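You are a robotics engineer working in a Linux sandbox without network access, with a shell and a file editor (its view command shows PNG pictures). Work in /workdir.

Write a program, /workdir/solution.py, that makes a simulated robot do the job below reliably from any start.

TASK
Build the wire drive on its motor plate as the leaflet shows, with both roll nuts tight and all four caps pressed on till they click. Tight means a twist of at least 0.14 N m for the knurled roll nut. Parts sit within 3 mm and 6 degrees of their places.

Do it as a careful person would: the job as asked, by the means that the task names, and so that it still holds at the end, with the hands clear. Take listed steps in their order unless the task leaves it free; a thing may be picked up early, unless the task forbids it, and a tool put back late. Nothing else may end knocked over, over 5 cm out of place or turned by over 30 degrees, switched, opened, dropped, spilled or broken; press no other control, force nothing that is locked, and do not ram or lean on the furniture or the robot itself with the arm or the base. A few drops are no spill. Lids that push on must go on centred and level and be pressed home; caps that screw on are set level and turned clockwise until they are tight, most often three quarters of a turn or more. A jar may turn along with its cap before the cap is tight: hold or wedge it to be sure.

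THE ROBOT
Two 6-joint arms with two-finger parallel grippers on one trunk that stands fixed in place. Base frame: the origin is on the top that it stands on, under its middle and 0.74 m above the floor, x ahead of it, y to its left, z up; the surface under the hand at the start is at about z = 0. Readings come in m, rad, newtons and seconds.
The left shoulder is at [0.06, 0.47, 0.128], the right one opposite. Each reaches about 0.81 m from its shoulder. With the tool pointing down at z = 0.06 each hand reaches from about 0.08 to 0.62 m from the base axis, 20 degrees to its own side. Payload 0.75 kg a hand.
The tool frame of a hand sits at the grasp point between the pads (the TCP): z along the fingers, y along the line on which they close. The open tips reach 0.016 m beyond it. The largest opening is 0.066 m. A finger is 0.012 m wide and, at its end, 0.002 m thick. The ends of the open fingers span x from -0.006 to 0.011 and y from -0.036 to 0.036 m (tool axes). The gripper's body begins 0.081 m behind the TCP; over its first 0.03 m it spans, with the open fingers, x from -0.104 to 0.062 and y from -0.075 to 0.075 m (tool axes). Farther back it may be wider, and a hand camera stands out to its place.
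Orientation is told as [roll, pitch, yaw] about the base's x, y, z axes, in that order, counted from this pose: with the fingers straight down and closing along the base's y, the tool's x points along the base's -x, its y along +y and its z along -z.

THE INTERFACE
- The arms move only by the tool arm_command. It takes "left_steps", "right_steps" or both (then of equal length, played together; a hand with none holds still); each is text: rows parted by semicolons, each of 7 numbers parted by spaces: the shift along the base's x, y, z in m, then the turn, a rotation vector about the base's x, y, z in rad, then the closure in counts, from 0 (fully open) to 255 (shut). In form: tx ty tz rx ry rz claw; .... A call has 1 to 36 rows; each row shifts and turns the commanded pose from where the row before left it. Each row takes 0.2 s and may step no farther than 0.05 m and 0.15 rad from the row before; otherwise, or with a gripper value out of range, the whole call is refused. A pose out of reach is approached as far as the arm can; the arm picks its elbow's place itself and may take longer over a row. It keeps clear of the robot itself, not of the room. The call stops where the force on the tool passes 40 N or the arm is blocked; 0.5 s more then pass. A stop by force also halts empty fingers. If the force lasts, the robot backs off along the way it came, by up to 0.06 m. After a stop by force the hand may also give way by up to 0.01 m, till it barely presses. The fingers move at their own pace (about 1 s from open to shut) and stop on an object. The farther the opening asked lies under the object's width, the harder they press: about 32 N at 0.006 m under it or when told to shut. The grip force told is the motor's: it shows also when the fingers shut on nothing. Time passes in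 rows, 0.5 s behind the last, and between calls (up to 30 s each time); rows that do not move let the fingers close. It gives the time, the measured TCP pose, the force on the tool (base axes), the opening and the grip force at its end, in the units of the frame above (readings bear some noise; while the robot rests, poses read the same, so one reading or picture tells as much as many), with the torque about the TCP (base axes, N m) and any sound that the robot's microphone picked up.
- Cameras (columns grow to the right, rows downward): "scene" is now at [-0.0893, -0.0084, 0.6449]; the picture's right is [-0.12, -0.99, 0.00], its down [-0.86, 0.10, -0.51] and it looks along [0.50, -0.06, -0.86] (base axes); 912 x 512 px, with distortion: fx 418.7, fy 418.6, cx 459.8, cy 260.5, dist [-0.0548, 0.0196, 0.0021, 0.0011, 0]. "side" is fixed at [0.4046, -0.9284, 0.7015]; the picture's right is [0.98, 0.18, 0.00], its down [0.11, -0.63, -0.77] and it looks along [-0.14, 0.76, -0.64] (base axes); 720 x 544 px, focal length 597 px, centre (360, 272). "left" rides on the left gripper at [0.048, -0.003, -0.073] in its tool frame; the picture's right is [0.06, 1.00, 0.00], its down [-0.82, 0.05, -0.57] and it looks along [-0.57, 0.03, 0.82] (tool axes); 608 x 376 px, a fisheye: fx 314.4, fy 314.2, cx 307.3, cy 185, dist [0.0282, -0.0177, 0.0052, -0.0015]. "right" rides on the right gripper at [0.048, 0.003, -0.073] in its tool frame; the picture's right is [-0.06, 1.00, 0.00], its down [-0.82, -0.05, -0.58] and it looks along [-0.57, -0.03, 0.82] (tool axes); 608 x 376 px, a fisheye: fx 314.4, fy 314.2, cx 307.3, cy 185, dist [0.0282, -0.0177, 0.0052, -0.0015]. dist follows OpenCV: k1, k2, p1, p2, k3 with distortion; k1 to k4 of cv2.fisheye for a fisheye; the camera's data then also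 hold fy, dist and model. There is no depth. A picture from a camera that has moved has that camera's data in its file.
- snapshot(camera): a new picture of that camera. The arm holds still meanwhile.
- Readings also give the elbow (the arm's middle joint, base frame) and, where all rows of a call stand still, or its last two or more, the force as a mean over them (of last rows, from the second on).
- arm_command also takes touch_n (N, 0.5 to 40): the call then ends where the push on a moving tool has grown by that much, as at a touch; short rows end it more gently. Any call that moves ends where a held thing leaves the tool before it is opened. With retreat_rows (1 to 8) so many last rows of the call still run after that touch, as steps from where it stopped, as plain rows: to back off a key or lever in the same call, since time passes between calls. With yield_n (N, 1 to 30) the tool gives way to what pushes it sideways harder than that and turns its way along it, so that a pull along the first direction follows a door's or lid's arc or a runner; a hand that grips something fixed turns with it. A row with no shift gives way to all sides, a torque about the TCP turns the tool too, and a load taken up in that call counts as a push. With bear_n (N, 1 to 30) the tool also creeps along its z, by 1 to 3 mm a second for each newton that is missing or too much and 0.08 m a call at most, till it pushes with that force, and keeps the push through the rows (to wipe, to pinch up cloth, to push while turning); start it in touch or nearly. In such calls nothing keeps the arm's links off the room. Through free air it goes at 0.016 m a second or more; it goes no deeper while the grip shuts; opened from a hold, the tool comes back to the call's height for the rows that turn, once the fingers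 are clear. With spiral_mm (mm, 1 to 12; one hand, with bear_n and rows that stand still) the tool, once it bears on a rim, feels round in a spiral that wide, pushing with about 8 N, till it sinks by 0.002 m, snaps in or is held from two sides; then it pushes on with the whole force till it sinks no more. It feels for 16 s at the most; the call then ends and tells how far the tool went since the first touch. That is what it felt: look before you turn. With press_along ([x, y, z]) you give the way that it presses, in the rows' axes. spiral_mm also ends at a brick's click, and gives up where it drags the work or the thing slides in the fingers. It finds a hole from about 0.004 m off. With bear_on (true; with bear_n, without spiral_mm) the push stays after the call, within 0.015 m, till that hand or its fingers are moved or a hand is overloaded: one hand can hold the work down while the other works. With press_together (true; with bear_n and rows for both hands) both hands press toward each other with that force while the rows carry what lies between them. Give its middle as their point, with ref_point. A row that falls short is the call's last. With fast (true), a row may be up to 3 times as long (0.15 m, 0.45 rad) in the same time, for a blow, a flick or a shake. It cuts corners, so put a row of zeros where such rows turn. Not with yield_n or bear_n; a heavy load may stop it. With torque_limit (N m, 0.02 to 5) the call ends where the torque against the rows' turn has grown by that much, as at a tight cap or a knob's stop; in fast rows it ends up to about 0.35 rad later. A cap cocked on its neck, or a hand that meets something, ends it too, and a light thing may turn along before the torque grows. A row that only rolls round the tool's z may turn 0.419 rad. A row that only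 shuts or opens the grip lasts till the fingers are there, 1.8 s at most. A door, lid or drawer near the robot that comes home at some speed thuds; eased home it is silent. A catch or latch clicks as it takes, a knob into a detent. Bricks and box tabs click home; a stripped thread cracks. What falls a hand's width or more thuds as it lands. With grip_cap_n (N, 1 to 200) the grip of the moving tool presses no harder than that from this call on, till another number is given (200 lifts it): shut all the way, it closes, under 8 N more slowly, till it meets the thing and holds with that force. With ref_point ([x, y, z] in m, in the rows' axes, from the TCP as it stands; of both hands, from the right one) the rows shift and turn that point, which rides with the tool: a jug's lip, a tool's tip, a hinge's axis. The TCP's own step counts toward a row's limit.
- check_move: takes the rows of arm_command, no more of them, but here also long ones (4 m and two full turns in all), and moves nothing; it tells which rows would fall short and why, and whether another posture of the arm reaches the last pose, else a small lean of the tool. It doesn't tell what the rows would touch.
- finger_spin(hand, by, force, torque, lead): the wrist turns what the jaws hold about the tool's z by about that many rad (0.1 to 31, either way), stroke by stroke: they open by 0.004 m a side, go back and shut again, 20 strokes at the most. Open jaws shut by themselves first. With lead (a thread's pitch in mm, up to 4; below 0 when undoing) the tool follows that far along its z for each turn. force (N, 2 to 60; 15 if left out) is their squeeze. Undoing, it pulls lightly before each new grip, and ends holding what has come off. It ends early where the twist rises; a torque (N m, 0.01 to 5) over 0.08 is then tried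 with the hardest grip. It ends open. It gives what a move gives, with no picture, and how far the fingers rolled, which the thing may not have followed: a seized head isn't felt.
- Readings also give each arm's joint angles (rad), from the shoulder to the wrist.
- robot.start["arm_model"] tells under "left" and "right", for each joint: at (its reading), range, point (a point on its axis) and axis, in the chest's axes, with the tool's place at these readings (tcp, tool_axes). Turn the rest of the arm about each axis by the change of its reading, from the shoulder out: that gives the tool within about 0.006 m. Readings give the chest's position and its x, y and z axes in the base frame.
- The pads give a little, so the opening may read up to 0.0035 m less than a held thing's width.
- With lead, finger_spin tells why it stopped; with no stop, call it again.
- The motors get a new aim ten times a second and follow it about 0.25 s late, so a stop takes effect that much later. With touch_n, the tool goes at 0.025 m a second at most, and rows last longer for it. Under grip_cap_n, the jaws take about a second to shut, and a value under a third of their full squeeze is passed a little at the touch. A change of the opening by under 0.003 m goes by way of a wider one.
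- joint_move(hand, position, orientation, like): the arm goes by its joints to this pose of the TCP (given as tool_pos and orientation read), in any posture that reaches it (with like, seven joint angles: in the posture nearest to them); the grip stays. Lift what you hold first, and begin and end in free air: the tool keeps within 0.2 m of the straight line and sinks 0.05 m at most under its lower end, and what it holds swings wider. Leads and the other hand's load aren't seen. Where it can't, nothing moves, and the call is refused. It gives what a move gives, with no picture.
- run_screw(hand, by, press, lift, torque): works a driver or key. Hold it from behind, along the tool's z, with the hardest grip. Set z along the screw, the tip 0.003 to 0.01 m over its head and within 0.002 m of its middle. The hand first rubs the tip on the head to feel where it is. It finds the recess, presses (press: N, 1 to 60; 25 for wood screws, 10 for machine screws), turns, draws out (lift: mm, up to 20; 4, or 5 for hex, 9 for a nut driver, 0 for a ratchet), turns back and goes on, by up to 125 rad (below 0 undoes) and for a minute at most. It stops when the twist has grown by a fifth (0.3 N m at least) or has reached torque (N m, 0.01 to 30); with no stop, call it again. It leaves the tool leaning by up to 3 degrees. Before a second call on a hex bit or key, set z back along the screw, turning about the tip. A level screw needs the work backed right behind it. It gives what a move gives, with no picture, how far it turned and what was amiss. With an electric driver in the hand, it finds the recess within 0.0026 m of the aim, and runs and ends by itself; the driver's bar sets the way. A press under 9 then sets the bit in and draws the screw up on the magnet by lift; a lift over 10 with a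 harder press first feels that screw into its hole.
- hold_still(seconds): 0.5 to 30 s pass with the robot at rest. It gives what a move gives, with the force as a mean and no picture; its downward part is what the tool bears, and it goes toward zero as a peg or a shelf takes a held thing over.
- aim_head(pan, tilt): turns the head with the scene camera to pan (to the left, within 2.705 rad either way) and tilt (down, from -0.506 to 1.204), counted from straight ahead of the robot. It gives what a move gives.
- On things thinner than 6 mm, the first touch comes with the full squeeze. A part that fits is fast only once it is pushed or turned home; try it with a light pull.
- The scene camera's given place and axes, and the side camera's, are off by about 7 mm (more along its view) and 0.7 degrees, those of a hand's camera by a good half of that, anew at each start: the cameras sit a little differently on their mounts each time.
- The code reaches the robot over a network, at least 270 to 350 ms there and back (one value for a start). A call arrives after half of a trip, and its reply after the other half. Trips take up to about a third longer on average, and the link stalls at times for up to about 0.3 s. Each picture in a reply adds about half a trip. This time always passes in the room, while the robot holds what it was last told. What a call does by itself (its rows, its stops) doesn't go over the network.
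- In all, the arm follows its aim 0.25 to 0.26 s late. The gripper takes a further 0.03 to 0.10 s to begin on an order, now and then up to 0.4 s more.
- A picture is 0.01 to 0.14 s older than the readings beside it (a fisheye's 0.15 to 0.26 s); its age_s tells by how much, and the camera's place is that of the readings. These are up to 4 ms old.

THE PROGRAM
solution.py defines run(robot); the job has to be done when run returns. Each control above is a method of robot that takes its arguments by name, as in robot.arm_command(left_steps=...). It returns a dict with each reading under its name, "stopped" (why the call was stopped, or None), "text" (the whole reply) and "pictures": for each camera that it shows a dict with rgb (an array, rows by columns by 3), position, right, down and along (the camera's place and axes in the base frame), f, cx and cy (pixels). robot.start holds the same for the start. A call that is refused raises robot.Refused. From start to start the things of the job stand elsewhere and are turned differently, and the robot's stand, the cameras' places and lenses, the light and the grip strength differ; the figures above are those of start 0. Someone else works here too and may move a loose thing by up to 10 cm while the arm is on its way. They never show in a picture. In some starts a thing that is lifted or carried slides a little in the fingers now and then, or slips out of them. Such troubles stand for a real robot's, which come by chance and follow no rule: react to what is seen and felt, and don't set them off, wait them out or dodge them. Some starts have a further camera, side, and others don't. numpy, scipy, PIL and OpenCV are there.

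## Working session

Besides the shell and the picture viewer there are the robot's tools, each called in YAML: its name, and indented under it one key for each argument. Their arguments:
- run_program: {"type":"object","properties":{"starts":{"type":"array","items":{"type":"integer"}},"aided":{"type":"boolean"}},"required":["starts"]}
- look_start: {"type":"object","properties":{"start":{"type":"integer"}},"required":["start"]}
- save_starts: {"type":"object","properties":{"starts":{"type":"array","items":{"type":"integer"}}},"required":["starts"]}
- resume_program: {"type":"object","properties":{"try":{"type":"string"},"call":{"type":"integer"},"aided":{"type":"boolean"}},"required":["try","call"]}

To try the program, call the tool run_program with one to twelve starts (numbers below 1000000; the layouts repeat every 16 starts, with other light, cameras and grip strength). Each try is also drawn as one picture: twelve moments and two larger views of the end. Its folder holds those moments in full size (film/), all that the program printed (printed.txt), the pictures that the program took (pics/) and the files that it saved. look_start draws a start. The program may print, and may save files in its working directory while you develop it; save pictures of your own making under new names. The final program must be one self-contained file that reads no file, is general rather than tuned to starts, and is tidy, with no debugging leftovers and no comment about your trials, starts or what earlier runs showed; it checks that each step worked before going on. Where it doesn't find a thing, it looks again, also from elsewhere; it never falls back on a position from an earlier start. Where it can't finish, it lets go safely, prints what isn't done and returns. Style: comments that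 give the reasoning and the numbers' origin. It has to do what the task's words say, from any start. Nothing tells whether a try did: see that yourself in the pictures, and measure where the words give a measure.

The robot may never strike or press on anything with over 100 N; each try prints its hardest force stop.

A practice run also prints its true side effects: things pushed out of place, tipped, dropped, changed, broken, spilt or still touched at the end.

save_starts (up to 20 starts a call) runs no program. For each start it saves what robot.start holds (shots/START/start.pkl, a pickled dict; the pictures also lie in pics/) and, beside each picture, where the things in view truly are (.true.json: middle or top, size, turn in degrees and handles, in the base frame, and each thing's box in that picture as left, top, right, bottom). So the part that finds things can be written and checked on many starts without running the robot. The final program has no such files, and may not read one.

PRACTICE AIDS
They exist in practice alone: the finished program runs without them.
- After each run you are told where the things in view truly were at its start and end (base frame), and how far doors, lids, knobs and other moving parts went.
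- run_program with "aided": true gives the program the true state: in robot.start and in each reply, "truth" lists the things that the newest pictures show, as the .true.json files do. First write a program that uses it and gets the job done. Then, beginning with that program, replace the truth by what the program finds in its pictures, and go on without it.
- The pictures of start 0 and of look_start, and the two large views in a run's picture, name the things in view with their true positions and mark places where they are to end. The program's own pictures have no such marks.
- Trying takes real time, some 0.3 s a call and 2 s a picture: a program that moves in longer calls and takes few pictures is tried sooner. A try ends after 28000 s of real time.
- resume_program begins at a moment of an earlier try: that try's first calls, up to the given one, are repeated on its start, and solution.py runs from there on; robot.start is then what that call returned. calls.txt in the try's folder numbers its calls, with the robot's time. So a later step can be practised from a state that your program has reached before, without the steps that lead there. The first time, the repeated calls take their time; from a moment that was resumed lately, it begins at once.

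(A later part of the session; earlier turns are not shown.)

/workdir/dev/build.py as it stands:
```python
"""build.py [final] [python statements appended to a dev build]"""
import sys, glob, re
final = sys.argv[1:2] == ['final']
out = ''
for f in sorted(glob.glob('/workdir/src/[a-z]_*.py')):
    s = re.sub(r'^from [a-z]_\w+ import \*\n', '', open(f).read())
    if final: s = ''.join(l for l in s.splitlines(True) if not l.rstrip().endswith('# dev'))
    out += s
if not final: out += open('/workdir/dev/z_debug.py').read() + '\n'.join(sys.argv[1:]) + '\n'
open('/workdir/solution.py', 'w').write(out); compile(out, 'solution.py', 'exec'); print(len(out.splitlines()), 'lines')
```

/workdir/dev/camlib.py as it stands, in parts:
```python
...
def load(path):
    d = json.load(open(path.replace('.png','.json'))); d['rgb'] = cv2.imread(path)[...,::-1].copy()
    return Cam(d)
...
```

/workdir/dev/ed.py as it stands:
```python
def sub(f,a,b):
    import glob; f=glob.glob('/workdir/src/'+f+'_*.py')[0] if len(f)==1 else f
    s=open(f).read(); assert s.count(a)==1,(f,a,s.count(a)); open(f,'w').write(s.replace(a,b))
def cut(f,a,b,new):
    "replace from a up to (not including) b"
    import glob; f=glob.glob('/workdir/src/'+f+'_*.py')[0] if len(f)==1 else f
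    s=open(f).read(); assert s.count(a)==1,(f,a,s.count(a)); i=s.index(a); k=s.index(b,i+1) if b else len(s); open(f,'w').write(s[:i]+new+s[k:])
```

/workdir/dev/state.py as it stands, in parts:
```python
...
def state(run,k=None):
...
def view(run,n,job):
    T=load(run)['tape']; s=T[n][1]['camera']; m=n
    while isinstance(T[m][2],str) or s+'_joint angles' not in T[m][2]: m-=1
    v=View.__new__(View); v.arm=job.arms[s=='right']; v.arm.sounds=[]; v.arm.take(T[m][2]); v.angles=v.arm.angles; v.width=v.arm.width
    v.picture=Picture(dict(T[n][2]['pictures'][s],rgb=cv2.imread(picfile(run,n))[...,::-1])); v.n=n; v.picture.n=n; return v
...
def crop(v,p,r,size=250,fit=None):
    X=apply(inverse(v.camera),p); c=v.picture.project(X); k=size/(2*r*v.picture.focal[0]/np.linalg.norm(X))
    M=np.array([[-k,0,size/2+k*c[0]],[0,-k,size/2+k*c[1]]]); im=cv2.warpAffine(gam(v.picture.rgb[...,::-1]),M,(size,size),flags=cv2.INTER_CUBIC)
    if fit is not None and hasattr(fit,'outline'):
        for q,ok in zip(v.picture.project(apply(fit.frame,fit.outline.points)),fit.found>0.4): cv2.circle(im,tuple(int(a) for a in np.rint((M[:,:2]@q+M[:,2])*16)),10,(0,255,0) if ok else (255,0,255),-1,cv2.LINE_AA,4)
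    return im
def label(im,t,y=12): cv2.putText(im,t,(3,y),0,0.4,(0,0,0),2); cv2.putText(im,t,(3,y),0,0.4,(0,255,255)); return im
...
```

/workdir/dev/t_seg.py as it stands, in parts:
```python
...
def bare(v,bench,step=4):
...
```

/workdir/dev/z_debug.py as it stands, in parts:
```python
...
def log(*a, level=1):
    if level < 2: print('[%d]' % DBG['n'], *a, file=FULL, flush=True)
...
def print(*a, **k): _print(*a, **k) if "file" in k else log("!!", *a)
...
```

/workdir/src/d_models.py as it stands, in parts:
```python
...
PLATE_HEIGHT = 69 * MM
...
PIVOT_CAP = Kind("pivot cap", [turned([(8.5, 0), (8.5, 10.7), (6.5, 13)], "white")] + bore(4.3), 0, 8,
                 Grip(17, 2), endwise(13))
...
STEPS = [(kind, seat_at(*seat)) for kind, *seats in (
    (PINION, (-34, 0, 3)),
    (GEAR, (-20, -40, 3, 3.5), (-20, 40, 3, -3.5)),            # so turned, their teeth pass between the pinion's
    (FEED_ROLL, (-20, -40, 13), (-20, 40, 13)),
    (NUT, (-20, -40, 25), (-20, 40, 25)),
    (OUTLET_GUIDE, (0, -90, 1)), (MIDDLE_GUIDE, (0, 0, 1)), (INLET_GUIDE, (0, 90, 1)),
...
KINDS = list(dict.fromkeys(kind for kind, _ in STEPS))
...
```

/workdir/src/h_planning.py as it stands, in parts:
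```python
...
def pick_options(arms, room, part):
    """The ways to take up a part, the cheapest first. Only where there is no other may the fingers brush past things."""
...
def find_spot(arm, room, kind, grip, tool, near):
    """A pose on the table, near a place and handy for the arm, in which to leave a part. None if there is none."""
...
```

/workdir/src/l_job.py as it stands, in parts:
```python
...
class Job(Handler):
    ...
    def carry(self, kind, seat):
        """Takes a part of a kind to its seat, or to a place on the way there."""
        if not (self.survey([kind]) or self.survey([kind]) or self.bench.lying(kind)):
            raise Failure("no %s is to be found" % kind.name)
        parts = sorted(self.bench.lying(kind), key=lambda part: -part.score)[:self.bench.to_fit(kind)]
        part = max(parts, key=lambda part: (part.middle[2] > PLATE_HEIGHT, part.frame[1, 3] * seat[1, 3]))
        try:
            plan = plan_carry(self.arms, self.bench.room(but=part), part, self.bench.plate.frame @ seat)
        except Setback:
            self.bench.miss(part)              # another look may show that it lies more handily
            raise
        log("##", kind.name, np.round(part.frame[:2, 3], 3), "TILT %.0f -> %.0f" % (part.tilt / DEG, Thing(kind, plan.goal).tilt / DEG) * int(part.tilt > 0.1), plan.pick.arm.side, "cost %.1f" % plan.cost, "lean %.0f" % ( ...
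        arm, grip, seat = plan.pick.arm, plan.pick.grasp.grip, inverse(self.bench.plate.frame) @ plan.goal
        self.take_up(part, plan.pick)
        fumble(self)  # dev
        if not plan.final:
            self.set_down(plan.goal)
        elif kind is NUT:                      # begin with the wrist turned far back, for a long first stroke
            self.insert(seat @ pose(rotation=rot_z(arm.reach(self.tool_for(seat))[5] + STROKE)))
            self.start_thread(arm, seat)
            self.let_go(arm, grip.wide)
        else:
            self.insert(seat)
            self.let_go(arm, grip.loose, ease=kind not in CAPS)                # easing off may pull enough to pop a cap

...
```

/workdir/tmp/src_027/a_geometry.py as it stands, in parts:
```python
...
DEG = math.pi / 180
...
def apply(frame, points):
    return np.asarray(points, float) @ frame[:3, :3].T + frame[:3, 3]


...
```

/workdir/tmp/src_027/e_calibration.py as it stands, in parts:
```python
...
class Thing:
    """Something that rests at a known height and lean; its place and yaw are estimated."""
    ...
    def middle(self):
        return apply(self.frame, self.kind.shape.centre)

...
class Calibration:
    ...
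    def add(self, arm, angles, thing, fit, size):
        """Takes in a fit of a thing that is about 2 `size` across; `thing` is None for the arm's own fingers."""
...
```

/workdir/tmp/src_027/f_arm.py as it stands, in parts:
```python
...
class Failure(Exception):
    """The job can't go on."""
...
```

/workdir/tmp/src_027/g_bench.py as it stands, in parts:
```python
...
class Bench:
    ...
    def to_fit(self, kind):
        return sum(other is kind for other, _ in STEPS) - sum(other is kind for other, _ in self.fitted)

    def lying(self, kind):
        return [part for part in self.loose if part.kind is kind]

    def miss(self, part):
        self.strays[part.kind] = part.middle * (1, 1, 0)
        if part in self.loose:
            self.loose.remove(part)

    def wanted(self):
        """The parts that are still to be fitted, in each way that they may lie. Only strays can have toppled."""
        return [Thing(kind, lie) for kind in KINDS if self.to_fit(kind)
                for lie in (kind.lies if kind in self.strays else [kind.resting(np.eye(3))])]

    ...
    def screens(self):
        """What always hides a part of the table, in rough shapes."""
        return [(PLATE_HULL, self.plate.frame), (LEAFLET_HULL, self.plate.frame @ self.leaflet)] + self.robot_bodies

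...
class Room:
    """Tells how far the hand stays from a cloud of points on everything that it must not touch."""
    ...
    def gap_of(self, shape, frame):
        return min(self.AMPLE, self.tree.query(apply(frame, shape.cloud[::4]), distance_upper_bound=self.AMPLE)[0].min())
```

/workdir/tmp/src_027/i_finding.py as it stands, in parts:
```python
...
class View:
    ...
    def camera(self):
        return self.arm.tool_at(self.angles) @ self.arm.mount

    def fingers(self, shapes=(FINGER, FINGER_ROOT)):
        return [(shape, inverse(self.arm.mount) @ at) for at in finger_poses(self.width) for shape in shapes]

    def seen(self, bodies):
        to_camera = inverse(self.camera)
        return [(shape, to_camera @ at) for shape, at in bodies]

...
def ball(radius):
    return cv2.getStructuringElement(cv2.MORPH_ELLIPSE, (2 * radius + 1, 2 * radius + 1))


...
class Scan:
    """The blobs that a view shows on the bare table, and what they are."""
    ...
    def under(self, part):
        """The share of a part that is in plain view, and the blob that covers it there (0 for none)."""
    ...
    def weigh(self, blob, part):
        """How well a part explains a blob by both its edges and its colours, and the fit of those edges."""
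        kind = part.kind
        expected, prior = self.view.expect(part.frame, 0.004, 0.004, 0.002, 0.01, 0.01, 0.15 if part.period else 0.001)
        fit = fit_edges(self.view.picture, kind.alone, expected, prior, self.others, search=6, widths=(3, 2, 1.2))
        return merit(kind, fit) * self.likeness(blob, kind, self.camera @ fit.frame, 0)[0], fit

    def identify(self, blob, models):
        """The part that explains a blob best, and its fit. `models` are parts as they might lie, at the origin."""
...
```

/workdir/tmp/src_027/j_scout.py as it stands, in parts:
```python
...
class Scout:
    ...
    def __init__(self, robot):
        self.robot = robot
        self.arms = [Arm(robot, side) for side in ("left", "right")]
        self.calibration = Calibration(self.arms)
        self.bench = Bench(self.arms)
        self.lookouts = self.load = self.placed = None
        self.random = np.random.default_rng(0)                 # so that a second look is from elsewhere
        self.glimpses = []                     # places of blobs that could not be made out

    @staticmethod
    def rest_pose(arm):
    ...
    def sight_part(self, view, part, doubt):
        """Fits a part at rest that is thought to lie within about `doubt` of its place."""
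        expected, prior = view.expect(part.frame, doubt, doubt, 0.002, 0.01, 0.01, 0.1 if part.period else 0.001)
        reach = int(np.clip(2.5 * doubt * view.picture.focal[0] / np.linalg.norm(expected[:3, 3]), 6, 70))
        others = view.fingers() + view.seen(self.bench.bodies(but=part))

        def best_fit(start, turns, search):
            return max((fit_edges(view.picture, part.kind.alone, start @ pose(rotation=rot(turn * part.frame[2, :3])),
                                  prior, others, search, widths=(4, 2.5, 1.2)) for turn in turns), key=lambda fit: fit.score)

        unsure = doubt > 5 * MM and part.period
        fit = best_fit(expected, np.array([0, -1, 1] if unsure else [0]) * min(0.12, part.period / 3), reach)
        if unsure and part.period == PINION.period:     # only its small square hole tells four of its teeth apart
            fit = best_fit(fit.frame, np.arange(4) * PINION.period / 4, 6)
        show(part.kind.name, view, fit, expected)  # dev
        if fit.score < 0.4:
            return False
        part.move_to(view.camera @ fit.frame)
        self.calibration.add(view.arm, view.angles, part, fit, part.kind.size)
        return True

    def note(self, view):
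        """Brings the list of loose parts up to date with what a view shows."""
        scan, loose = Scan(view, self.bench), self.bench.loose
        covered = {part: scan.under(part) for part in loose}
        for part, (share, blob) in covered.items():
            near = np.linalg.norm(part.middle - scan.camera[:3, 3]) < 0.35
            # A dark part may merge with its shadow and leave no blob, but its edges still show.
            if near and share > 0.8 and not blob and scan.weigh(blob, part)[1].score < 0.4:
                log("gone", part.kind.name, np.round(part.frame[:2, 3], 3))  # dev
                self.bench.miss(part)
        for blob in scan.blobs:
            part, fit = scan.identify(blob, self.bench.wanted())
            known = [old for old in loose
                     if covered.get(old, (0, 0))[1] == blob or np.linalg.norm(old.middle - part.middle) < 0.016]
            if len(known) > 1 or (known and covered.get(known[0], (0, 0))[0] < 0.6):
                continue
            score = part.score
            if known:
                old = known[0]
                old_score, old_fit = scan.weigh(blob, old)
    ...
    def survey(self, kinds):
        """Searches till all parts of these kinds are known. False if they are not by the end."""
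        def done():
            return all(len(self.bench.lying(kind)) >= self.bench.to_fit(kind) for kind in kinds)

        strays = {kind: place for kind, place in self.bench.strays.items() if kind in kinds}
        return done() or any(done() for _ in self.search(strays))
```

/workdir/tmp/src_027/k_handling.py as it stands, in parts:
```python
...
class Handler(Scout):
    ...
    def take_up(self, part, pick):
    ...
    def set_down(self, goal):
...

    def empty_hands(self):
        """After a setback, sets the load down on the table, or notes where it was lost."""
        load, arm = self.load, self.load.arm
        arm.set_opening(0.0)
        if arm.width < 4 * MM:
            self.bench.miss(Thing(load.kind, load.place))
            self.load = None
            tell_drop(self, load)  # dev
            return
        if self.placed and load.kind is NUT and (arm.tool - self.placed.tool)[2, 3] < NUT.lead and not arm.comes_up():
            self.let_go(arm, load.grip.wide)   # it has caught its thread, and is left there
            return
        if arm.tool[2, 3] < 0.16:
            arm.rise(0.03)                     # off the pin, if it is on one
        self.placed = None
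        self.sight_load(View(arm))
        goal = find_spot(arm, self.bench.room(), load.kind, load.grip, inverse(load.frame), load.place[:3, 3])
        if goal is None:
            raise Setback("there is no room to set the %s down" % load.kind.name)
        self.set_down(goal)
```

View /workdir/tmp/mon.png

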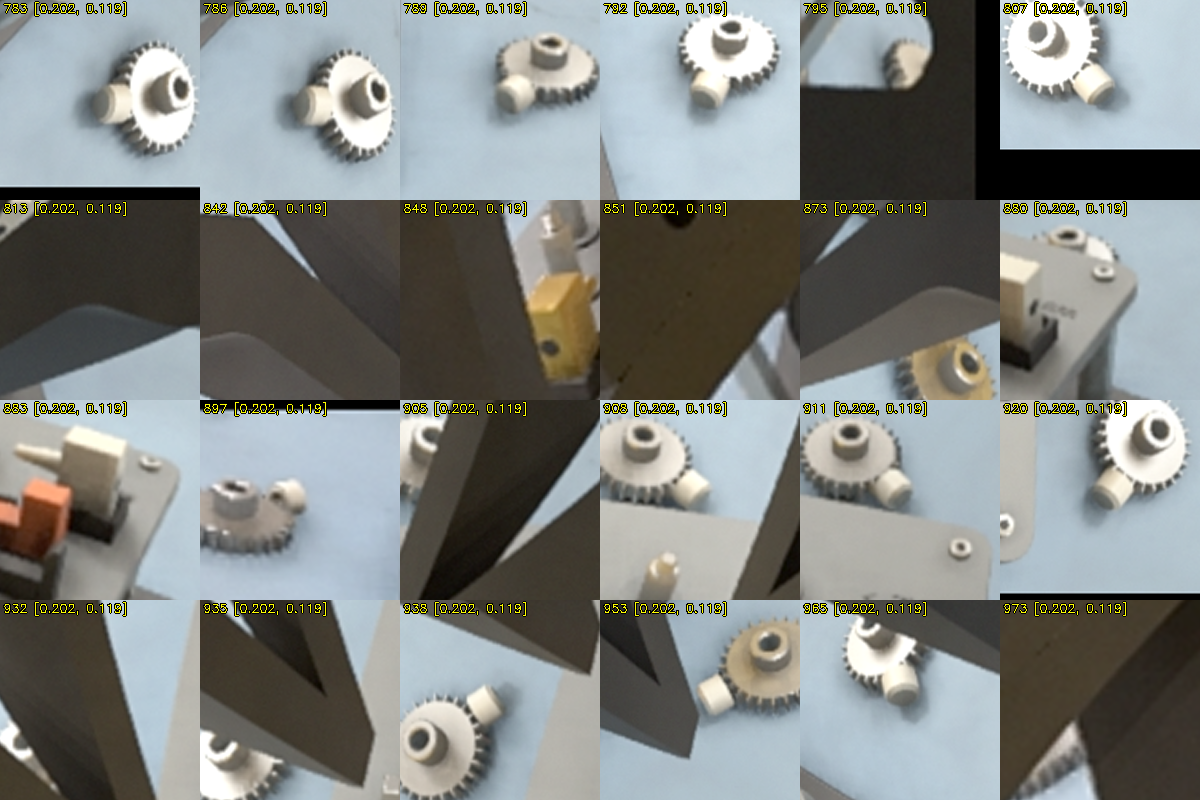

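```bash
cd /workdir; sed -n 1,235p src/i_finding.py
```

```text
from h_planning import *


# ----------------------------------------------------------------------------------------------
# Finding the plate, the leaflet and the parts
# ----------------------------------------------------------------------------------------------

def find_plate(picture):
    """Fits the plate to a picture from the head, beginning where its black sockets and its rim match best."""
    cell, half = 3 * MM, 50
    xs, ys = np.arange(-0.05, 0.7, cell), np.arange(-0.5, 0.5, cell)
    pixels = picture.project(apply(inverse(picture.told), grid(xs, ys, [PLATE_HEIGHT + 5 * MM])))
    above = cv2.remap(picture.rgb[..., 2].astype(np.float32), pixels.reshape(len(xs), len(ys), 2).astype(np.float32),
                      None, cv2.INTER_LINEAR, borderMode=cv2.BORDER_REPLICATE)
    above = cv2.GaussianBlur(np.log(above + 15), (0, 0), 1.0)
    span = np.arange(-half, half + 1) * cell
    points, size = grid(span, span, [0.5 * MM]), (len(span), len(span))
    black = Shape(solid for solid in PLATE.solids if solid.material == MATERIAL["black"]).distance(points) < 2 * MM
    beyond_rim = Shape(PLATE.solids[:1]).distance(points - 3 * MM * UP)
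    pattern, mask = np.where(black, -2.0, 0.5 * (beyond_rim > 0)), beyond_rim < 12 * MM
    guesses = []
    for yaw in range(-180, 180, 4):
        turn = cv2.getRotationMatrix2D((half, half), yaw, 1)
        template, weight = (cv2.warpAffine(layer.reshape(size).astype(np.float32), turn, size) for layer in (pattern, mask))
        scores = np.nan_to_num(cv2.matchTemplate(above, template, cv2.TM_CCOEFF_NORMED, mask=weight), posinf=0)
        i, j = np.unravel_index(np.where(scores < 1, scores, 0).argmax(), scores.shape)
        guesses.append((scores[i, j], pose((xs[i + half], ys[j + half], PLATE_HEIGHT), rot_z(yaw * DEG))))
    return max((fit_edges(picture, [(PLATE, np.eye(4))], inverse(picture.told) @ guess,
                          sure(0.02, 0.02, 0.007, 0.012, 0.012, 0.1), search=6)
                for _, guess in sorted(guesses, key=lambda guess: -guess[0])[:5]), key=lambda fit: fit.score)


def find_leaflet(picture, plate):
    """The leaflet's pose in the plate's frame: it stands some 0.2 m behind it, more or less to one side."""
    def best_fit(starts, search):
        return max((fit_edges(picture, [(LEAFLET, np.eye(4))], start, sure(0.03, 0.03, 0.001, 0.003, 0.003, 0.04),
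                              search=search, widths=(4, 2.5, 1.2)) for start in starts), key=lambda fit: fit.score).frame

    rough = best_fit([plate @ pose((0.19, y, -PLATE_HEIGHT)) for y in np.arange(-0.2, 0.21, 0.04)], 16)
    # A printed frame runs 10 mm inside the card's edge and may have caught the fit.
    return inverse(plate) @ best_fit([rough @ pose((x * MM, 0, 0)) for x in (-14, -7, 0, 7)], 0)


class View:
    """A hand camera's picture with the arm's readings at that time."""

    def __init__(self, arm):
        self.arm, self.angles, self.width = arm, arm.angles, arm.width
        self.picture = Picture(arm.robot.snapshot(camera=arm.side)["pictures"][arm.side])

    @property
    def camera(self):
        return self.arm.tool_at(self.angles) @ self.arm.mount

    def fingers(self, shapes=(FINGER, FINGER_ROOT)):
        return [(shape, inverse(self.arm.mount) @ at) for at in finger_poses(self.width) for shape in shapes]

    def seen(self, bodies):
        to_camera = inverse(self.camera)
        return [(shape, to_camera @ at) for shape, at in bodies]

    def expect(self, frame, *sigmas):
        """A pose in the camera's axes, and the information about it: its doubt (base axes) joins the calibration's."""
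        slopes, expected = Calibration.slopes(self.arm, self.angles, frame)
        spread = np.kron(np.eye(2), frame[:3, :3].T) * sigmas
        return expected, np.linalg.inv(2 * slopes @ self.arm.doubt @ slopes.T + spread @ spread.T)


def find_fingers(view):
    """The tool's pose in its camera. From a wrong distance, the edges of the fingers' windows attract the fit."""
    fingers, told = [(FINGER, at) for at in finger_poses(view.width)], inverse(view.arm.told_mount)
    prior, fits = sure(0.004, 0.004, 0.004, 0.006, 0.006, 0.006), []
    for depth in np.arange(-12, 13, 3) * MM:
        fit = Fit(shifted(told, depth * UP))
        for search, widths in ((40, (8, 5, 3)), (0, (3, 1.2))):
            fit = fit_edges(view.picture, fingers, fit.frame, prior, [(FINGER_ROOT, fit.frame @ at) for _, at in fingers],
                            search=search, creases=0, centre=told, widths=widths)
        fits.append(fit)
    return max(fits, key=lambda fit: fit.score)


def bare_table(arm, tool, width, bench, step):
    """For every `step`-th pixel of a hand's camera: 1 where it should show the table, 2 for an arm's sole, else 0."""
    camera = tool @ arm.mount
    rows, columns = (np.arange(step / 2 - 0.5, size, step) for size in (arm.lens.height, arm.lens.width))
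    rays = arm.lens.rays(grid(rows, columns)[:, ::-1])
    screens = bench.screens() + [(shape, tool @ at) for at in finger_poses(width) for shape in (FINGER, FINGER_ROOT)]
    hidden_beyond = cast([(shape, inverse(camera) @ at) for shape, at in screens], rays)[0]
    distance = camera[2, 3] / np.maximum(-rays @ camera[2, :3], 1e-6)
    points = apply(camera, rays * distance[:, None])
    bare = (distance < np.minimum(hidden_beyond, 3 * camera[2, 3])) & bench.on_table(points, 0.01)
    return (bare * (1 + (bench.from_feet(points) < SOLE.radius + 4 * MM))).reshape(len(rows), len(columns)).astype(np.uint8)


def open_around(arm, tool, bench, points):
    """How much open table the hand's camera would show around each point, and how far off the point is."""
    step = 8
    margins = cv2.distanceTransform(np.pad(bare_table(arm, tool, arm.OPEN, bench, step), 1), cv2.DIST_L2, 3) * step
    points = apply(inverse(tool @ arm.mount), points)
    distance = np.linalg.norm(points, axis=1)
    pixels = (arm.lens.project(points) / step + 0.5).astype(np.float32)
    margin = cv2.remap(margins, pixels[None], None, cv2.INTER_LINEAR)[0] - step / 2
    return margin * distance / arm.lens.focal[0], distance


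class Lookouts:
    """Poses from which the hands overlook the table, with the patches of it that each one shows well."""

    def __init__(self, arms, bench):
        patches = grid(np.arange(-0.08, 0.68, 0.015), np.arange(-0.66, 0.661, 0.015), [5 * MM])
        within_reach = (bench.from_feet(patches) > 0.105) & (bench.from_feet(patches) < 0.66)
        self.patches, self.poses, shown = patches[within_reach & bench.on_table(patches, 0.02)], [], []
        room = bench.room()
        for arm in arms:
            for waist, radius, yaw in grid(np.arange(-40, 111, 15) * DEG, [0.22, 0.3, 0.38, 0.46, 0.54],
                                           np.array([0, -60, 60, -120, 120]) * DEG):
                heading = rot_z(-waist * np.sign(arm.kinematics.shoulder[1]))
                for height in (0.14, 0.19):
                    tool = pose(arm.kinematics.shoulder * (1, 1, 0) + heading @ (radius, 0, height),
                                heading @ rot_z(yaw) @ FINGERS_DOWN)
                    if at_ease(arm, room, tool) and at_ease(arm, room, shifted(tool, -0.02 * UP)):
                        self.poses.append((arm, tool))
                        shown.append(self.shown_from(arm, tool, bench))
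                        break
        self.shown = np.array(shown)

    def shown_from(self, arm, tool, bench):
        """A patch counts as shown when it is near, seen steeply, and has 18 mm of open table around it."""
        margin, distance = open_around(arm, tool, bench, self.patches)
        return (margin > 18 * MM) & (distance < min(0.34, 1.5 * (tool @ arm.mount)[2, 3]))


def merit(kind, fit):
    """A part's score, raised for the gears: many edges of their teeth are too fine to be seen."""
    return fit.score * (1.3 if kind in (PINION, GEAR) else 1.0)


def evidence(kind, fit):
    """Tells how a part lies. Edges are summed, since a plain top would fit an underside as well as its own edges do."""
    return (merit(kind, fit) - 0.4) * fit.count


def ball(radius):
    return cv2.getStructuringElement(cv2.MORPH_ELLIPSE, (2 * radius + 1, 2 * radius + 1))


def ramp(values, low, high):
    return np.clip((values - low) / (high - low), 0, 1)


class Scan:
    """The blobs that a view shows on the bare table, and what they are."""

    # Hue and its spread in degrees, and the saturation that is left under the palest light.
    PAINTS = {"red": (3, 15, 0.3), "orange": (22, 16, 0.4), "yellow": (48, 17, 0.4), "brass": (50, 24, 0.25),
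              "green": (135, 35, 0.3)}

    def __init__(self, view, bench):
        self.view, self.camera, picture = view, view.camera, view.picture
        self.others = view.fingers() + view.seen(bench.screens() + bench.soles)
        coarse = bare_table(view.arm, view.arm.tool_at(view.angles), view.width, bench, 4)
        ground = cv2.resize(coarse, (picture.width, picture.height), interpolation=cv2.INTER_NEAREST)
        self.bare, sole = cv2.erode(np.minimum(ground, 1), ball(6)), cv2.dilate(ground // 2, ball(6))

        # Any part has edges of over 12 levels per pixel; scuffs and soft shadows stay under half of that.
        sharp = (np.sqrt(sum(np.square(slope).sum(axis=2) for slope in gradients(picture))) > 12).view(np.uint8)
        image = cv2.GaussianBlur(picture.rgb.astype(np.float32) / 255, (0, 0), 0.7)
        open_table = (self.bare > sole + cv2.dilate(sharp, ball(12))).astype(np.float32) + 1e-4
        table = cv2.blur(image * open_table[..., None], (121, 121)) / cv2.blur(open_table, (121, 121))[..., None]
        relative = np.log((image + 0.04) / (table + 0.04))
        brightness, bluer = np.exp(relative.mean(axis=2)), relative[..., 2] - relative[..., 0]
        # A part may stand hard by a sole and overlap it in the picture, so only what is dark there is left out.
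        self.murky = self.bare & cv2.dilate(sole & (brightness < 0.65), ball(1))
        self.bare -= self.murky
        # Bare steel may be as bright as the table, but it is less blue. So are deep shadows, which must not count.
        tinted = np.abs(bluer) > 0.15 + 0.3 * np.maximum(1 - brightness, 0)
        marks = cv2.morphologyEx((sharp | tinted) * self.bare, cv2.MORPH_CLOSE, ball(3))
        filled = cv2.drawContours(marks, cv2.findContours(marks, cv2.RETR_EXTERNAL, cv2.CHAIN_APPROX_SIMPLE)[0], -1, 1, -1)
        count, self.labels, self.boxes, middles = cv2.connectedComponentsWithStats(
            cv2.dilate(cv2.erode(filled, ball(3)), ball(2)))
        rays = picture.rays(np.nan_to_num(middles)) @ self.camera[:3, :3].T
        distances = (8 * MM - self.camera[2, 3]) / rays[:, 2]
        self.places = self.camera[:3, 3] + rays * distances[:, None]
        self.sizes = np.sqrt(self.boxes[:, 4]) * distances / picture.focal[0]
        self.blobs = [blob for blob in range(1, count) if 11 * MM < self.sizes[blob] < 0.1 and distances[blob] < 0.45]
        self.cut = set(np.unique(self.labels[cv2.erode(self.bare, ball(3), borderValue=0) == 0]))

        # How well each pixel goes with each material, from 0 to 1.
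        hue, saturation, _ = cv2.split(cv2.cvtColor(image, cv2.COLOR_RGB2HSV))
        self.looks = {name: ramp(saturation, least / 2, least) * ramp(np.abs(wrap(hue - middle, 360)) / spread, 1.3, 0.7)
                      for name, (middle, spread, least) in self.PAINTS.items()}
        self.looks["blue"] = ramp(bluer, 0.1, 0.25)
        painted = np.max([self.looks[name] for name in self.PAINTS], axis=0) * ramp(saturation, 0.3, 0.6)
        plain = 1 - np.maximum(painted, self.looks["blue"])
        self.looks["black"] = self.looks["knurl"] = plain * ramp(brightness, 0.9, 0.6)
        self.looks.update(white=plain * ramp(brightness, 0.3, 0.6), steel=plain, base=plain, hole=plain)

    def sketch(self, kind, frame):
        """A small picture of a part's materials (255 for none) and the pixel of its first corner."""
        seen = inverse(self.camera) @ frame
        corners = self.view.picture.project(apply(seen, kind.shape.corners))
        origin = np.floor(corners.min(axis=0)).astype(int)
        sketch = np.full(np.ceil(corners.max(axis=0) - origin).astype(int)[::-1] + 1, 255, np.uint8)
        solids = kind.shape.solids
        outlines = np.split(np.rint(corners - origin).astype(np.int32), np.cumsum([len(solid.corners) for solid in solids]))
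        for i in np.argsort(-np.linalg.norm(apply(seen, [solid.centre for solid in solids]), axis=1)):
            cv2.fillConvexPoly(sketch, cv2.convexHull(outlines[i]), solids[i].material)
        return sketch, origin

    def under(self, part):
        """The share of a part that is in plain view, and the blob that covers it there (0 for none)."""
        if np.linalg.norm(part.frame[:3, 3] - self.camera[:3, 3]) > 0.6:
            return 0.0, 0
        sketch, origin = self.sketch(part.kind, part.frame)
        bare, labels = (cv2.warpAffine(layer.astype(np.uint8), np.c_[np.eye(2), -origin], sketch.shape[::-1])[sketch < 255]
                        for layer in (self.bare, self.labels))
        counts = np.bincount(labels[bare > 0], minlength=1).astype(float)
        counts[0] /= 5
        return bare.mean(), counts.argmax()

    def likeness(self, blob, kind, frame, reach):
        """How well a part covers a blob with its own colours (1 at best), and its pose after the best shift."""
        sketch, origin = self.sketch(kind, frame)
        move = np.c_[np.eye(2), reach - origin]
        size = tuple(np.add(sketch.shape[::-1], 2 * reach).tolist())
        inside, against = (cv2.warpAffine(layer.astype(np.float32), move, size)
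                           for layer in (self.labels == blob, self.bare - self.murky / 2))
        scores = sum(cv2.matchTemplate(inside * (1 + cv2.warpAffine(self.looks[MATERIALS[material]], move, size)) - against,
                                       (sketch == material).astype(np.float32), cv2.TM_CCORR)
                     for material in np.unique(sketch) if material < 255)
        shift = np.array(np.unravel_index(scores.argmax(), scores.shape)[::-1]) - reach
        middle, picture = apply(frame, kind.shape.centre), self.view.picture
        ray = self.camera[:3, :3] @ picture.rays(picture.project(apply(inverse(self.camera), middle)) + shift)
        place = self.camera[:3, 3] + ray * (middle[2] - self.camera[2, 3]) / ray[2]
        return float(scores.max() / max(self.boxes[blob, 4], np.sum(sketch < 255))), shifted(frame, place - middle)
```

```bash
cd /workdir; sed -n 235,275p src/i_finding.py
```

```text
        return float(scores.max() / max(self.boxes[blob, 4], np.sum(sketch < 255))), shifted(frame, place - middle)

    def weigh(self, blob, part):
        """How well a part explains a blob by both its edges and its colours, and the fit of those edges."""
        kind = part.kind
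        expected, prior = self.view.expect(part.frame, 0.004, 0.004, 0.002, 0.01, 0.01, 0.15 if part.period else 0.001)
        fit = fit_edges(self.view.picture, kind.alone, expected, prior, self.others, search=6, widths=(3, 2, 1.2))
        return merit(kind, fit) * self.likeness(blob, kind, self.camera @ fit.frame, 0)[0], fit

    def identify(self, blob, models):
        """The part that explains a blob best, and its fit. `models` are parts as they might lie, at the origin."""
        guesses = []
        for model in models:
            for yaw in np.arange(0, model.period or 0.01, min(model.period / 3, 15 * DEG) or 1):
                frame = pose(self.places[blob] * (1, 1, 0), rot_z(yaw)) @ model.frame
                score, frame = self.likeness(blob, model.kind, frame, 4 + self.boxes[blob, 2:4].max() // 3)
                guesses.append((Thing(model.kind, frame, score), model))
        fits, tried = {}, []
        for guess, model in sorted(guesses, key=lambda pair: -pair[0].score):
            if tried.count(model) < 3 and len(tried) < 7 + 2 * sum(other.tilt > 0.1 for other in models):
                tried.append(model)
                guess.score, fits[guess] = self.weigh(blob, guess)
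        best = max(fits, key=lambda guess: guess.score)
        rivals = [guess for guess in fits if guess.is_toppled(best) and guess.score > 0.7 * best.score]
        best = max([best] + rivals, key=lambda guess: evidence(guess.kind, fits[guess]))
        best.move_to(self.camera @ fits[best].frame)
        return best, fits[best]


class Sketches:
    """A part's outline in many turns, at one distance: for each, 48 points with the directions of their edges."""

    DISTANCE, DIRECTIONS = 0.18, 8

    def __init__(self, kind, lens):
        self.kind, self.offsets, self.directions, self.lengths = kind, [], [], []
        self.turns = Rotation.random(2500 if kind.period > 3 else 400, 0).as_matrix()  # one within 10 degrees of any
        for turn in self.turns:
            outline = Outline(lens, kind.alone, pose(self.DISTANCE * UP, turn) @ pose(-kind.shape.centre))
            lengths = np.cumsum(outline.weight)
            chosen = np.searchsorted(lengths, np.linspace(0, lengths[-1], 48))
```

```bash
cd /workdir/dev; cat > p_h.py <<'E'
from ed import *
sub('i','''    """The blobs that a view shows on the bare table, and what they are."""''','''    """The blobs that a view shows on the bare table, and what they are. The `known` parts are cut out of them."""''')
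sub('i','def __init__(self, view, bench):\n        self.view, self.camera, picture = view, view.camera, view.picture\n        self.others = view.fingers() + view.seen(bench.screens() + bench.soles)\n',
 'def __init__(self, view, bench, known=()):\n        self.view, self.camera, picture = view, view.camera, view.picture\n        self.others = view.fingers() + view.seen(bench.screens() + bench.soles)\n')
sub('i','''cv2.dilate(ground // 2, ball(6))

''','''cv2.dilate(ground // 2, ball(6))
        for part in known:
            sketch, origin = self.sketch(part.kind, part.frame)
            outline = cv2.warpAffine((sketch < 255).view(np.uint8), np.c_[np.eye(2), origin], ground.shape[::-1])
            self.bare[cv2.dilate(outline, ball(2)) > 0] = 0

''')
sub('j','''                self.calibration.add(view.arm, view.angles, part, fit, part.kind.size)

    def look_from(''','''                self.calibration.add(view.arm, view.angles, part, fit, part.kind.size)
        self.note_touching(scan)

    def note_touching(self, scan):
        """A stray that has rolled up against another part makes one blob with it, and shows once that is cut out."""
        bench = self.bench
        lost = [model for model in bench.wanted()
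                if model.kind in bench.strays and len(bench.lying(model.kind)) < bench.to_fit(model.kind)]
        known = [Thing(part.kind, scan.camera @ scan.weigh(0, part)[1].frame)
                 for part in bench.loose if lost and scan.under(part)[0] > 0]
        if known:
            rest = Scan(scan.view, bench, known)
            finds = [rest.identify(blob, lost)[0] for blob in rest.blobs
                     if any(np.linalg.norm(part.middle - rest.places[blob]) < part.kind.shape.radius + rest.sizes[blob]
                            for part in known)]
            DBG['finds'] = finds  # dev
            best = max(finds, key=lambda part: part.score, default=None)
            if best and best.score > 0.5:
                log("found TOUCHING", best.kind.name, np.round(best.frame[:2, 3], 3), "%.2f" % best.score)  # dev
                bench.loose.append(best)

    def look_from(''')
E
python3 p_h.py; cat > t_g5.py <<'E'
from state import *
import sys,time,builtins
builtins.DBG={}
run=sys.argv[1]; k=6; T=load(run)['tape']; a,b=map(int,sys.argv[2:4])
ns=[i for i,t in enumerate(T) if t[0]=='snapshot' and a<i<b]
j=state(run,k); kind=STEPS[k][0]; j.bench.miss(j.bench.lying(kind)[0])
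t0=time.time()
for i,n in enumerate(ns):
    v=view(run,n,j); sc=Scan(v,j.bench)
    for kd in (kind,KINDS[i%len(KINDS)],KINDS[(i+6)%len(KINDS)]):
        j.bench.strays={kd:0}; j.bench.to_fit=lambda q:9*(q is kd); DBG['finds']=[]; L=list(j.bench.loose)
        j.note_touching(sc); j.bench.loose[:]=L
        f=[(p.kind.name,round(p.score,2),np.round(p.middle[:2],3).tolist(),round(p.tilt/DEG)) for p in DBG['finds'] if p.score>0.25]
        if f: print(n,f)
print(len(ns),time.time()-t0)
E
(OMP_NUM_THREADS=1 python3 t_g5.py 028_start66 780 960 > ../tmp/o1.txt 2>&1 & OMP_NUM_THREADS=1 python3 t_g5.py 028_start67 620 800 > ../tmp/o2.txt 2>&1; wait); cat ../tmp/o1.txt ../tmp/o2.txt | cut -c1-160
```

```text
783 [('roll nut', np.float64(0.26), [0.2, 0.123], 90)]
792 [('pivot cap', np.float64(0.35), [0.203, 0.124], 90)]
57 49.524558544158936
55 28.055362701416016
```

```bash
cd /workdir/dev; cat > t_g6.py <<'E'
from state import *
import builtins
builtins.DBG={}
run='028_start66'; j=state(run,6); kind=PIVOT_CAP; j.bench.miss(j.bench.lying(kind)[0]); B=j.bench
p=np.array([0.202,0.119,0.008]); out=[]
for n in (783,786,789,792,807,908,911,920,938):
    v=view(run,n,j); sc=Scan(v,B)
    known=[Thing(q.kind, sc.camera@sc.weigh(0,q)[1].frame) for q in B.loose if sc.under(q)[0]>0]
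    r=Scan(v,B,known); lost=[m for m in B.wanted() if m.kind is kind]
    bl=min(range(1,len(r.sizes)),key=lambda b:np.linalg.norm(r.places[b]-p))
    q,fit=r.identify(bl,lost); print(n,round(r.sizes[bl]*1e3,1),bl in r.blobs,round(q.score,2),round(fit.score,2),round(q.tilt/DEG),np.round(q.middle,3))
    out.append(label(crop(v,p,0.035,200,fit),str(n)))
    v.picture.rgb=v.picture.rgb.copy(); v.picture.rgb[r.bare==0]//=3; v.picture.rgb[r.labels>0,1]=0; out.append(crop(v,p,0.035,200))
cv2.imwrite('../tmp/mon.png',np.vstack([np.hstack(out[i:i+6]) for i in range(0,len(out),6)]))
E
python3 t_g6.py
```

```text
783 17.9 True 0.33 0.58 0 [0.2   0.122 0.007]
786 8.0 False -0.14 0.25 90 [0.202 0.126 0.008]
789 13.9 True 0.18 0.46 131 [0.2   0.128 0.009]
792 16.0 True 0.35 0.5 90 [0.203 0.124 0.008]
807 12.9 True 0.22 0.56 90 [0.193 0.113 0.008]
908 8.6 False 0.05 0.41 90 [0.196 0.114 0.008]
911 6.8 False 0.01 0.39 131 [0.197 0.115 0.009]
920 13.1 True 0.13 0.56 0 [0.194 0.112 0.007]
938 15.6 True 0.25 0.52 131 [0.193 0.113 0.009]
```

View /workdir/tmp/mon.png

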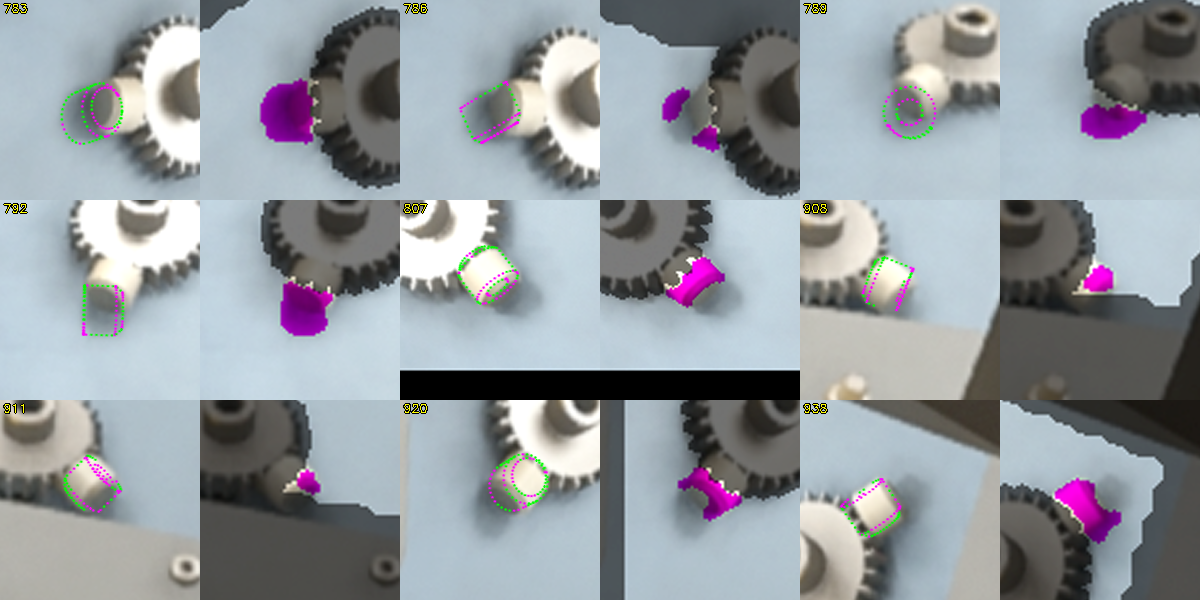

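```bash
cd /workdir/dev; cat > p_i.py <<'E'
from ed import *
cut('j','''        self.note_touching(scan)
''','    def look_from(','''        self.note_fringes(scan)

    def note_fringes(self, scan):
        """A stray that has rolled up against another part makes one blob with it. Its fringe shows once that is cut out."""
        bench = self.bench
        lost = [model for model in bench.wanted()
                if model.kind in bench.strays and len(bench.lying(model.kind)) < bench.to_fit(model.kind)]
        known = [Thing(part.kind, scan.camera @ scan.weigh(0, part)[1].frame)
                 for part in bench.loose if lost and scan.under(part)[0] > 0]
        if known:
            rest = Scan(scan.view, bench, known)
            self.fringes += [rest.identify(blob, lost)[0] for blob in rest.blobs if any(
                np.linalg.norm(part.middle - rest.places[blob]) < part.kind.shape.radius + rest.sizes[blob] for part in known)]

''')
sub('j','''        self.glimpses = []                     # places of blobs that could not be made out
''','''        self.glimpses = []                     # places of blobs that could not be made out
        self.fringes = []                      # guesses at strays that may lie against other parts
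''')
sub('j','''        self.glimpses = []
        for kind, place''','''        self.glimpses, self.fringes = [], []
        for kind, place''')
sub('k','''    def empty_hands(self):''','''    def make_room(self, part):
        """Moves the nearest other part away from one that can't be got at or made out. That is then to be seen anew."""
        itself = Room(apply(part.frame, part.kind.shape.cloud))
        self.bench.miss(part)
        gaps = {other: itself.gap_of(other.kind.shape, other.frame) for other in self.bench.loose}
        for other in sorted((other for other in gaps if gaps[other] < 0.025), key=gaps.get):
            room = Room(np.vstack([self.bench.room(but=other).points, itself.points]))
            for pick in pick_options(self.arms, room, other)[:5]:
                goal = find_spot(pick.arm, room, other.kind, pick.grasp.grip, pick.grasp.frame, other.middle)
                if goal is not None:
                    log("!! MAKE ROOM", other.kind.name, "for", part.kind.name, "%.2f" % part.score)  # dev
                    self.take_up(other, pick)
                    self.set_down(goal)
                    return

    def find(self, kind):
        """The parts of a kind that are still to be fitted, or as many of them as two searches turn up."""
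        if not self.survey([kind]):
            fringes = [part for part in self.fringes if part.kind is kind and part.score > 0.2]
            if fringes:
                self.make_room(max(fringes, key=lambda part: part.score))
            self.survey([kind])
        if not self.bench.lying(kind):
            raise Failure("no %s is to be found" % kind.name)
        return sorted(self.bench.lying(kind), key=lambda part: -part.score)[:self.bench.to_fit(kind)]

    def empty_hands(self):''')
cut('l','        if not (self.survey([kind]) or self.survey([kind])','        try:\n            plan = plan_carry','''        part = max(self.find(kind), key=lambda part: (part.middle[2] > PLATE_HEIGHT, part.frame[1, 3] * seat[1, 3]))
''')
sub('l','''            self.bench.miss(part)              # another look may show that it lies more handily
''','''            self.make_room(part)
''')
E
python3 p_i.py; cd ..; python3 dev/build.py final; python3 dev/lint.py; python3 dev/build.py "FUMBLES={68:{50:0},69:{50:1},70:{50:2},71:{50:3}}
def _build(job):
    kind,okind=[(PIVOT_CAP,GEAR),(NUT,PINION),(ROLL_CAP,TENSIONER),(OUTLET_GUIDE,FEED_ROLL)][FUMBLE[50]]
    def place():
        if job.load: job.empty_hands()
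        part,other=min(((p,o) for p in job.find(kind) for o in job.bench.lying(okind)),key=lambda q:np.linalg.norm(q[0].middle-q[1].middle))
        room=job.bench.room(but=part); near=Room(apply(other.frame,okind.shape.cloud))
        for pick in pick_options(job.arms,room,part)[:30:5]:
            for a,yaw in grid(np.arange(0,6.3,0.5),np.arange(0,6.3,0.26)):
                g=pose(other.middle*(1,1,0)+rot_z(a)@(0.08,0,0),rot_z(yaw))
                while near.gap_of(kind.shape,g)>0.002: g=shifted(g,rot_z(a)@(-0.001,0,0))
                t=g@pick.grasp.frame
                if posture_cost(pick.arm,t,0.035)+crowding_cost(room,t,pick.grasp.grip.wide,0.004)<8:
                    job.take_up(part,pick); job.set_down(g); job.bench.miss(job.bench.loose[-1]); log('!! PLACED',g[:2,3]); return
    persevere(5,place)
    r=[]; persevere(3,lambda:r.append(job.find(kind))); log('!! FOUND',[(np.round(p.middle,3),p.score) for p in r[0]],clock())
    raise Failure('dev stop')
Job.build=_build
"
```

```text
2559 lines
unused ['run']
self.? []
long [2022]
2763 lines
```

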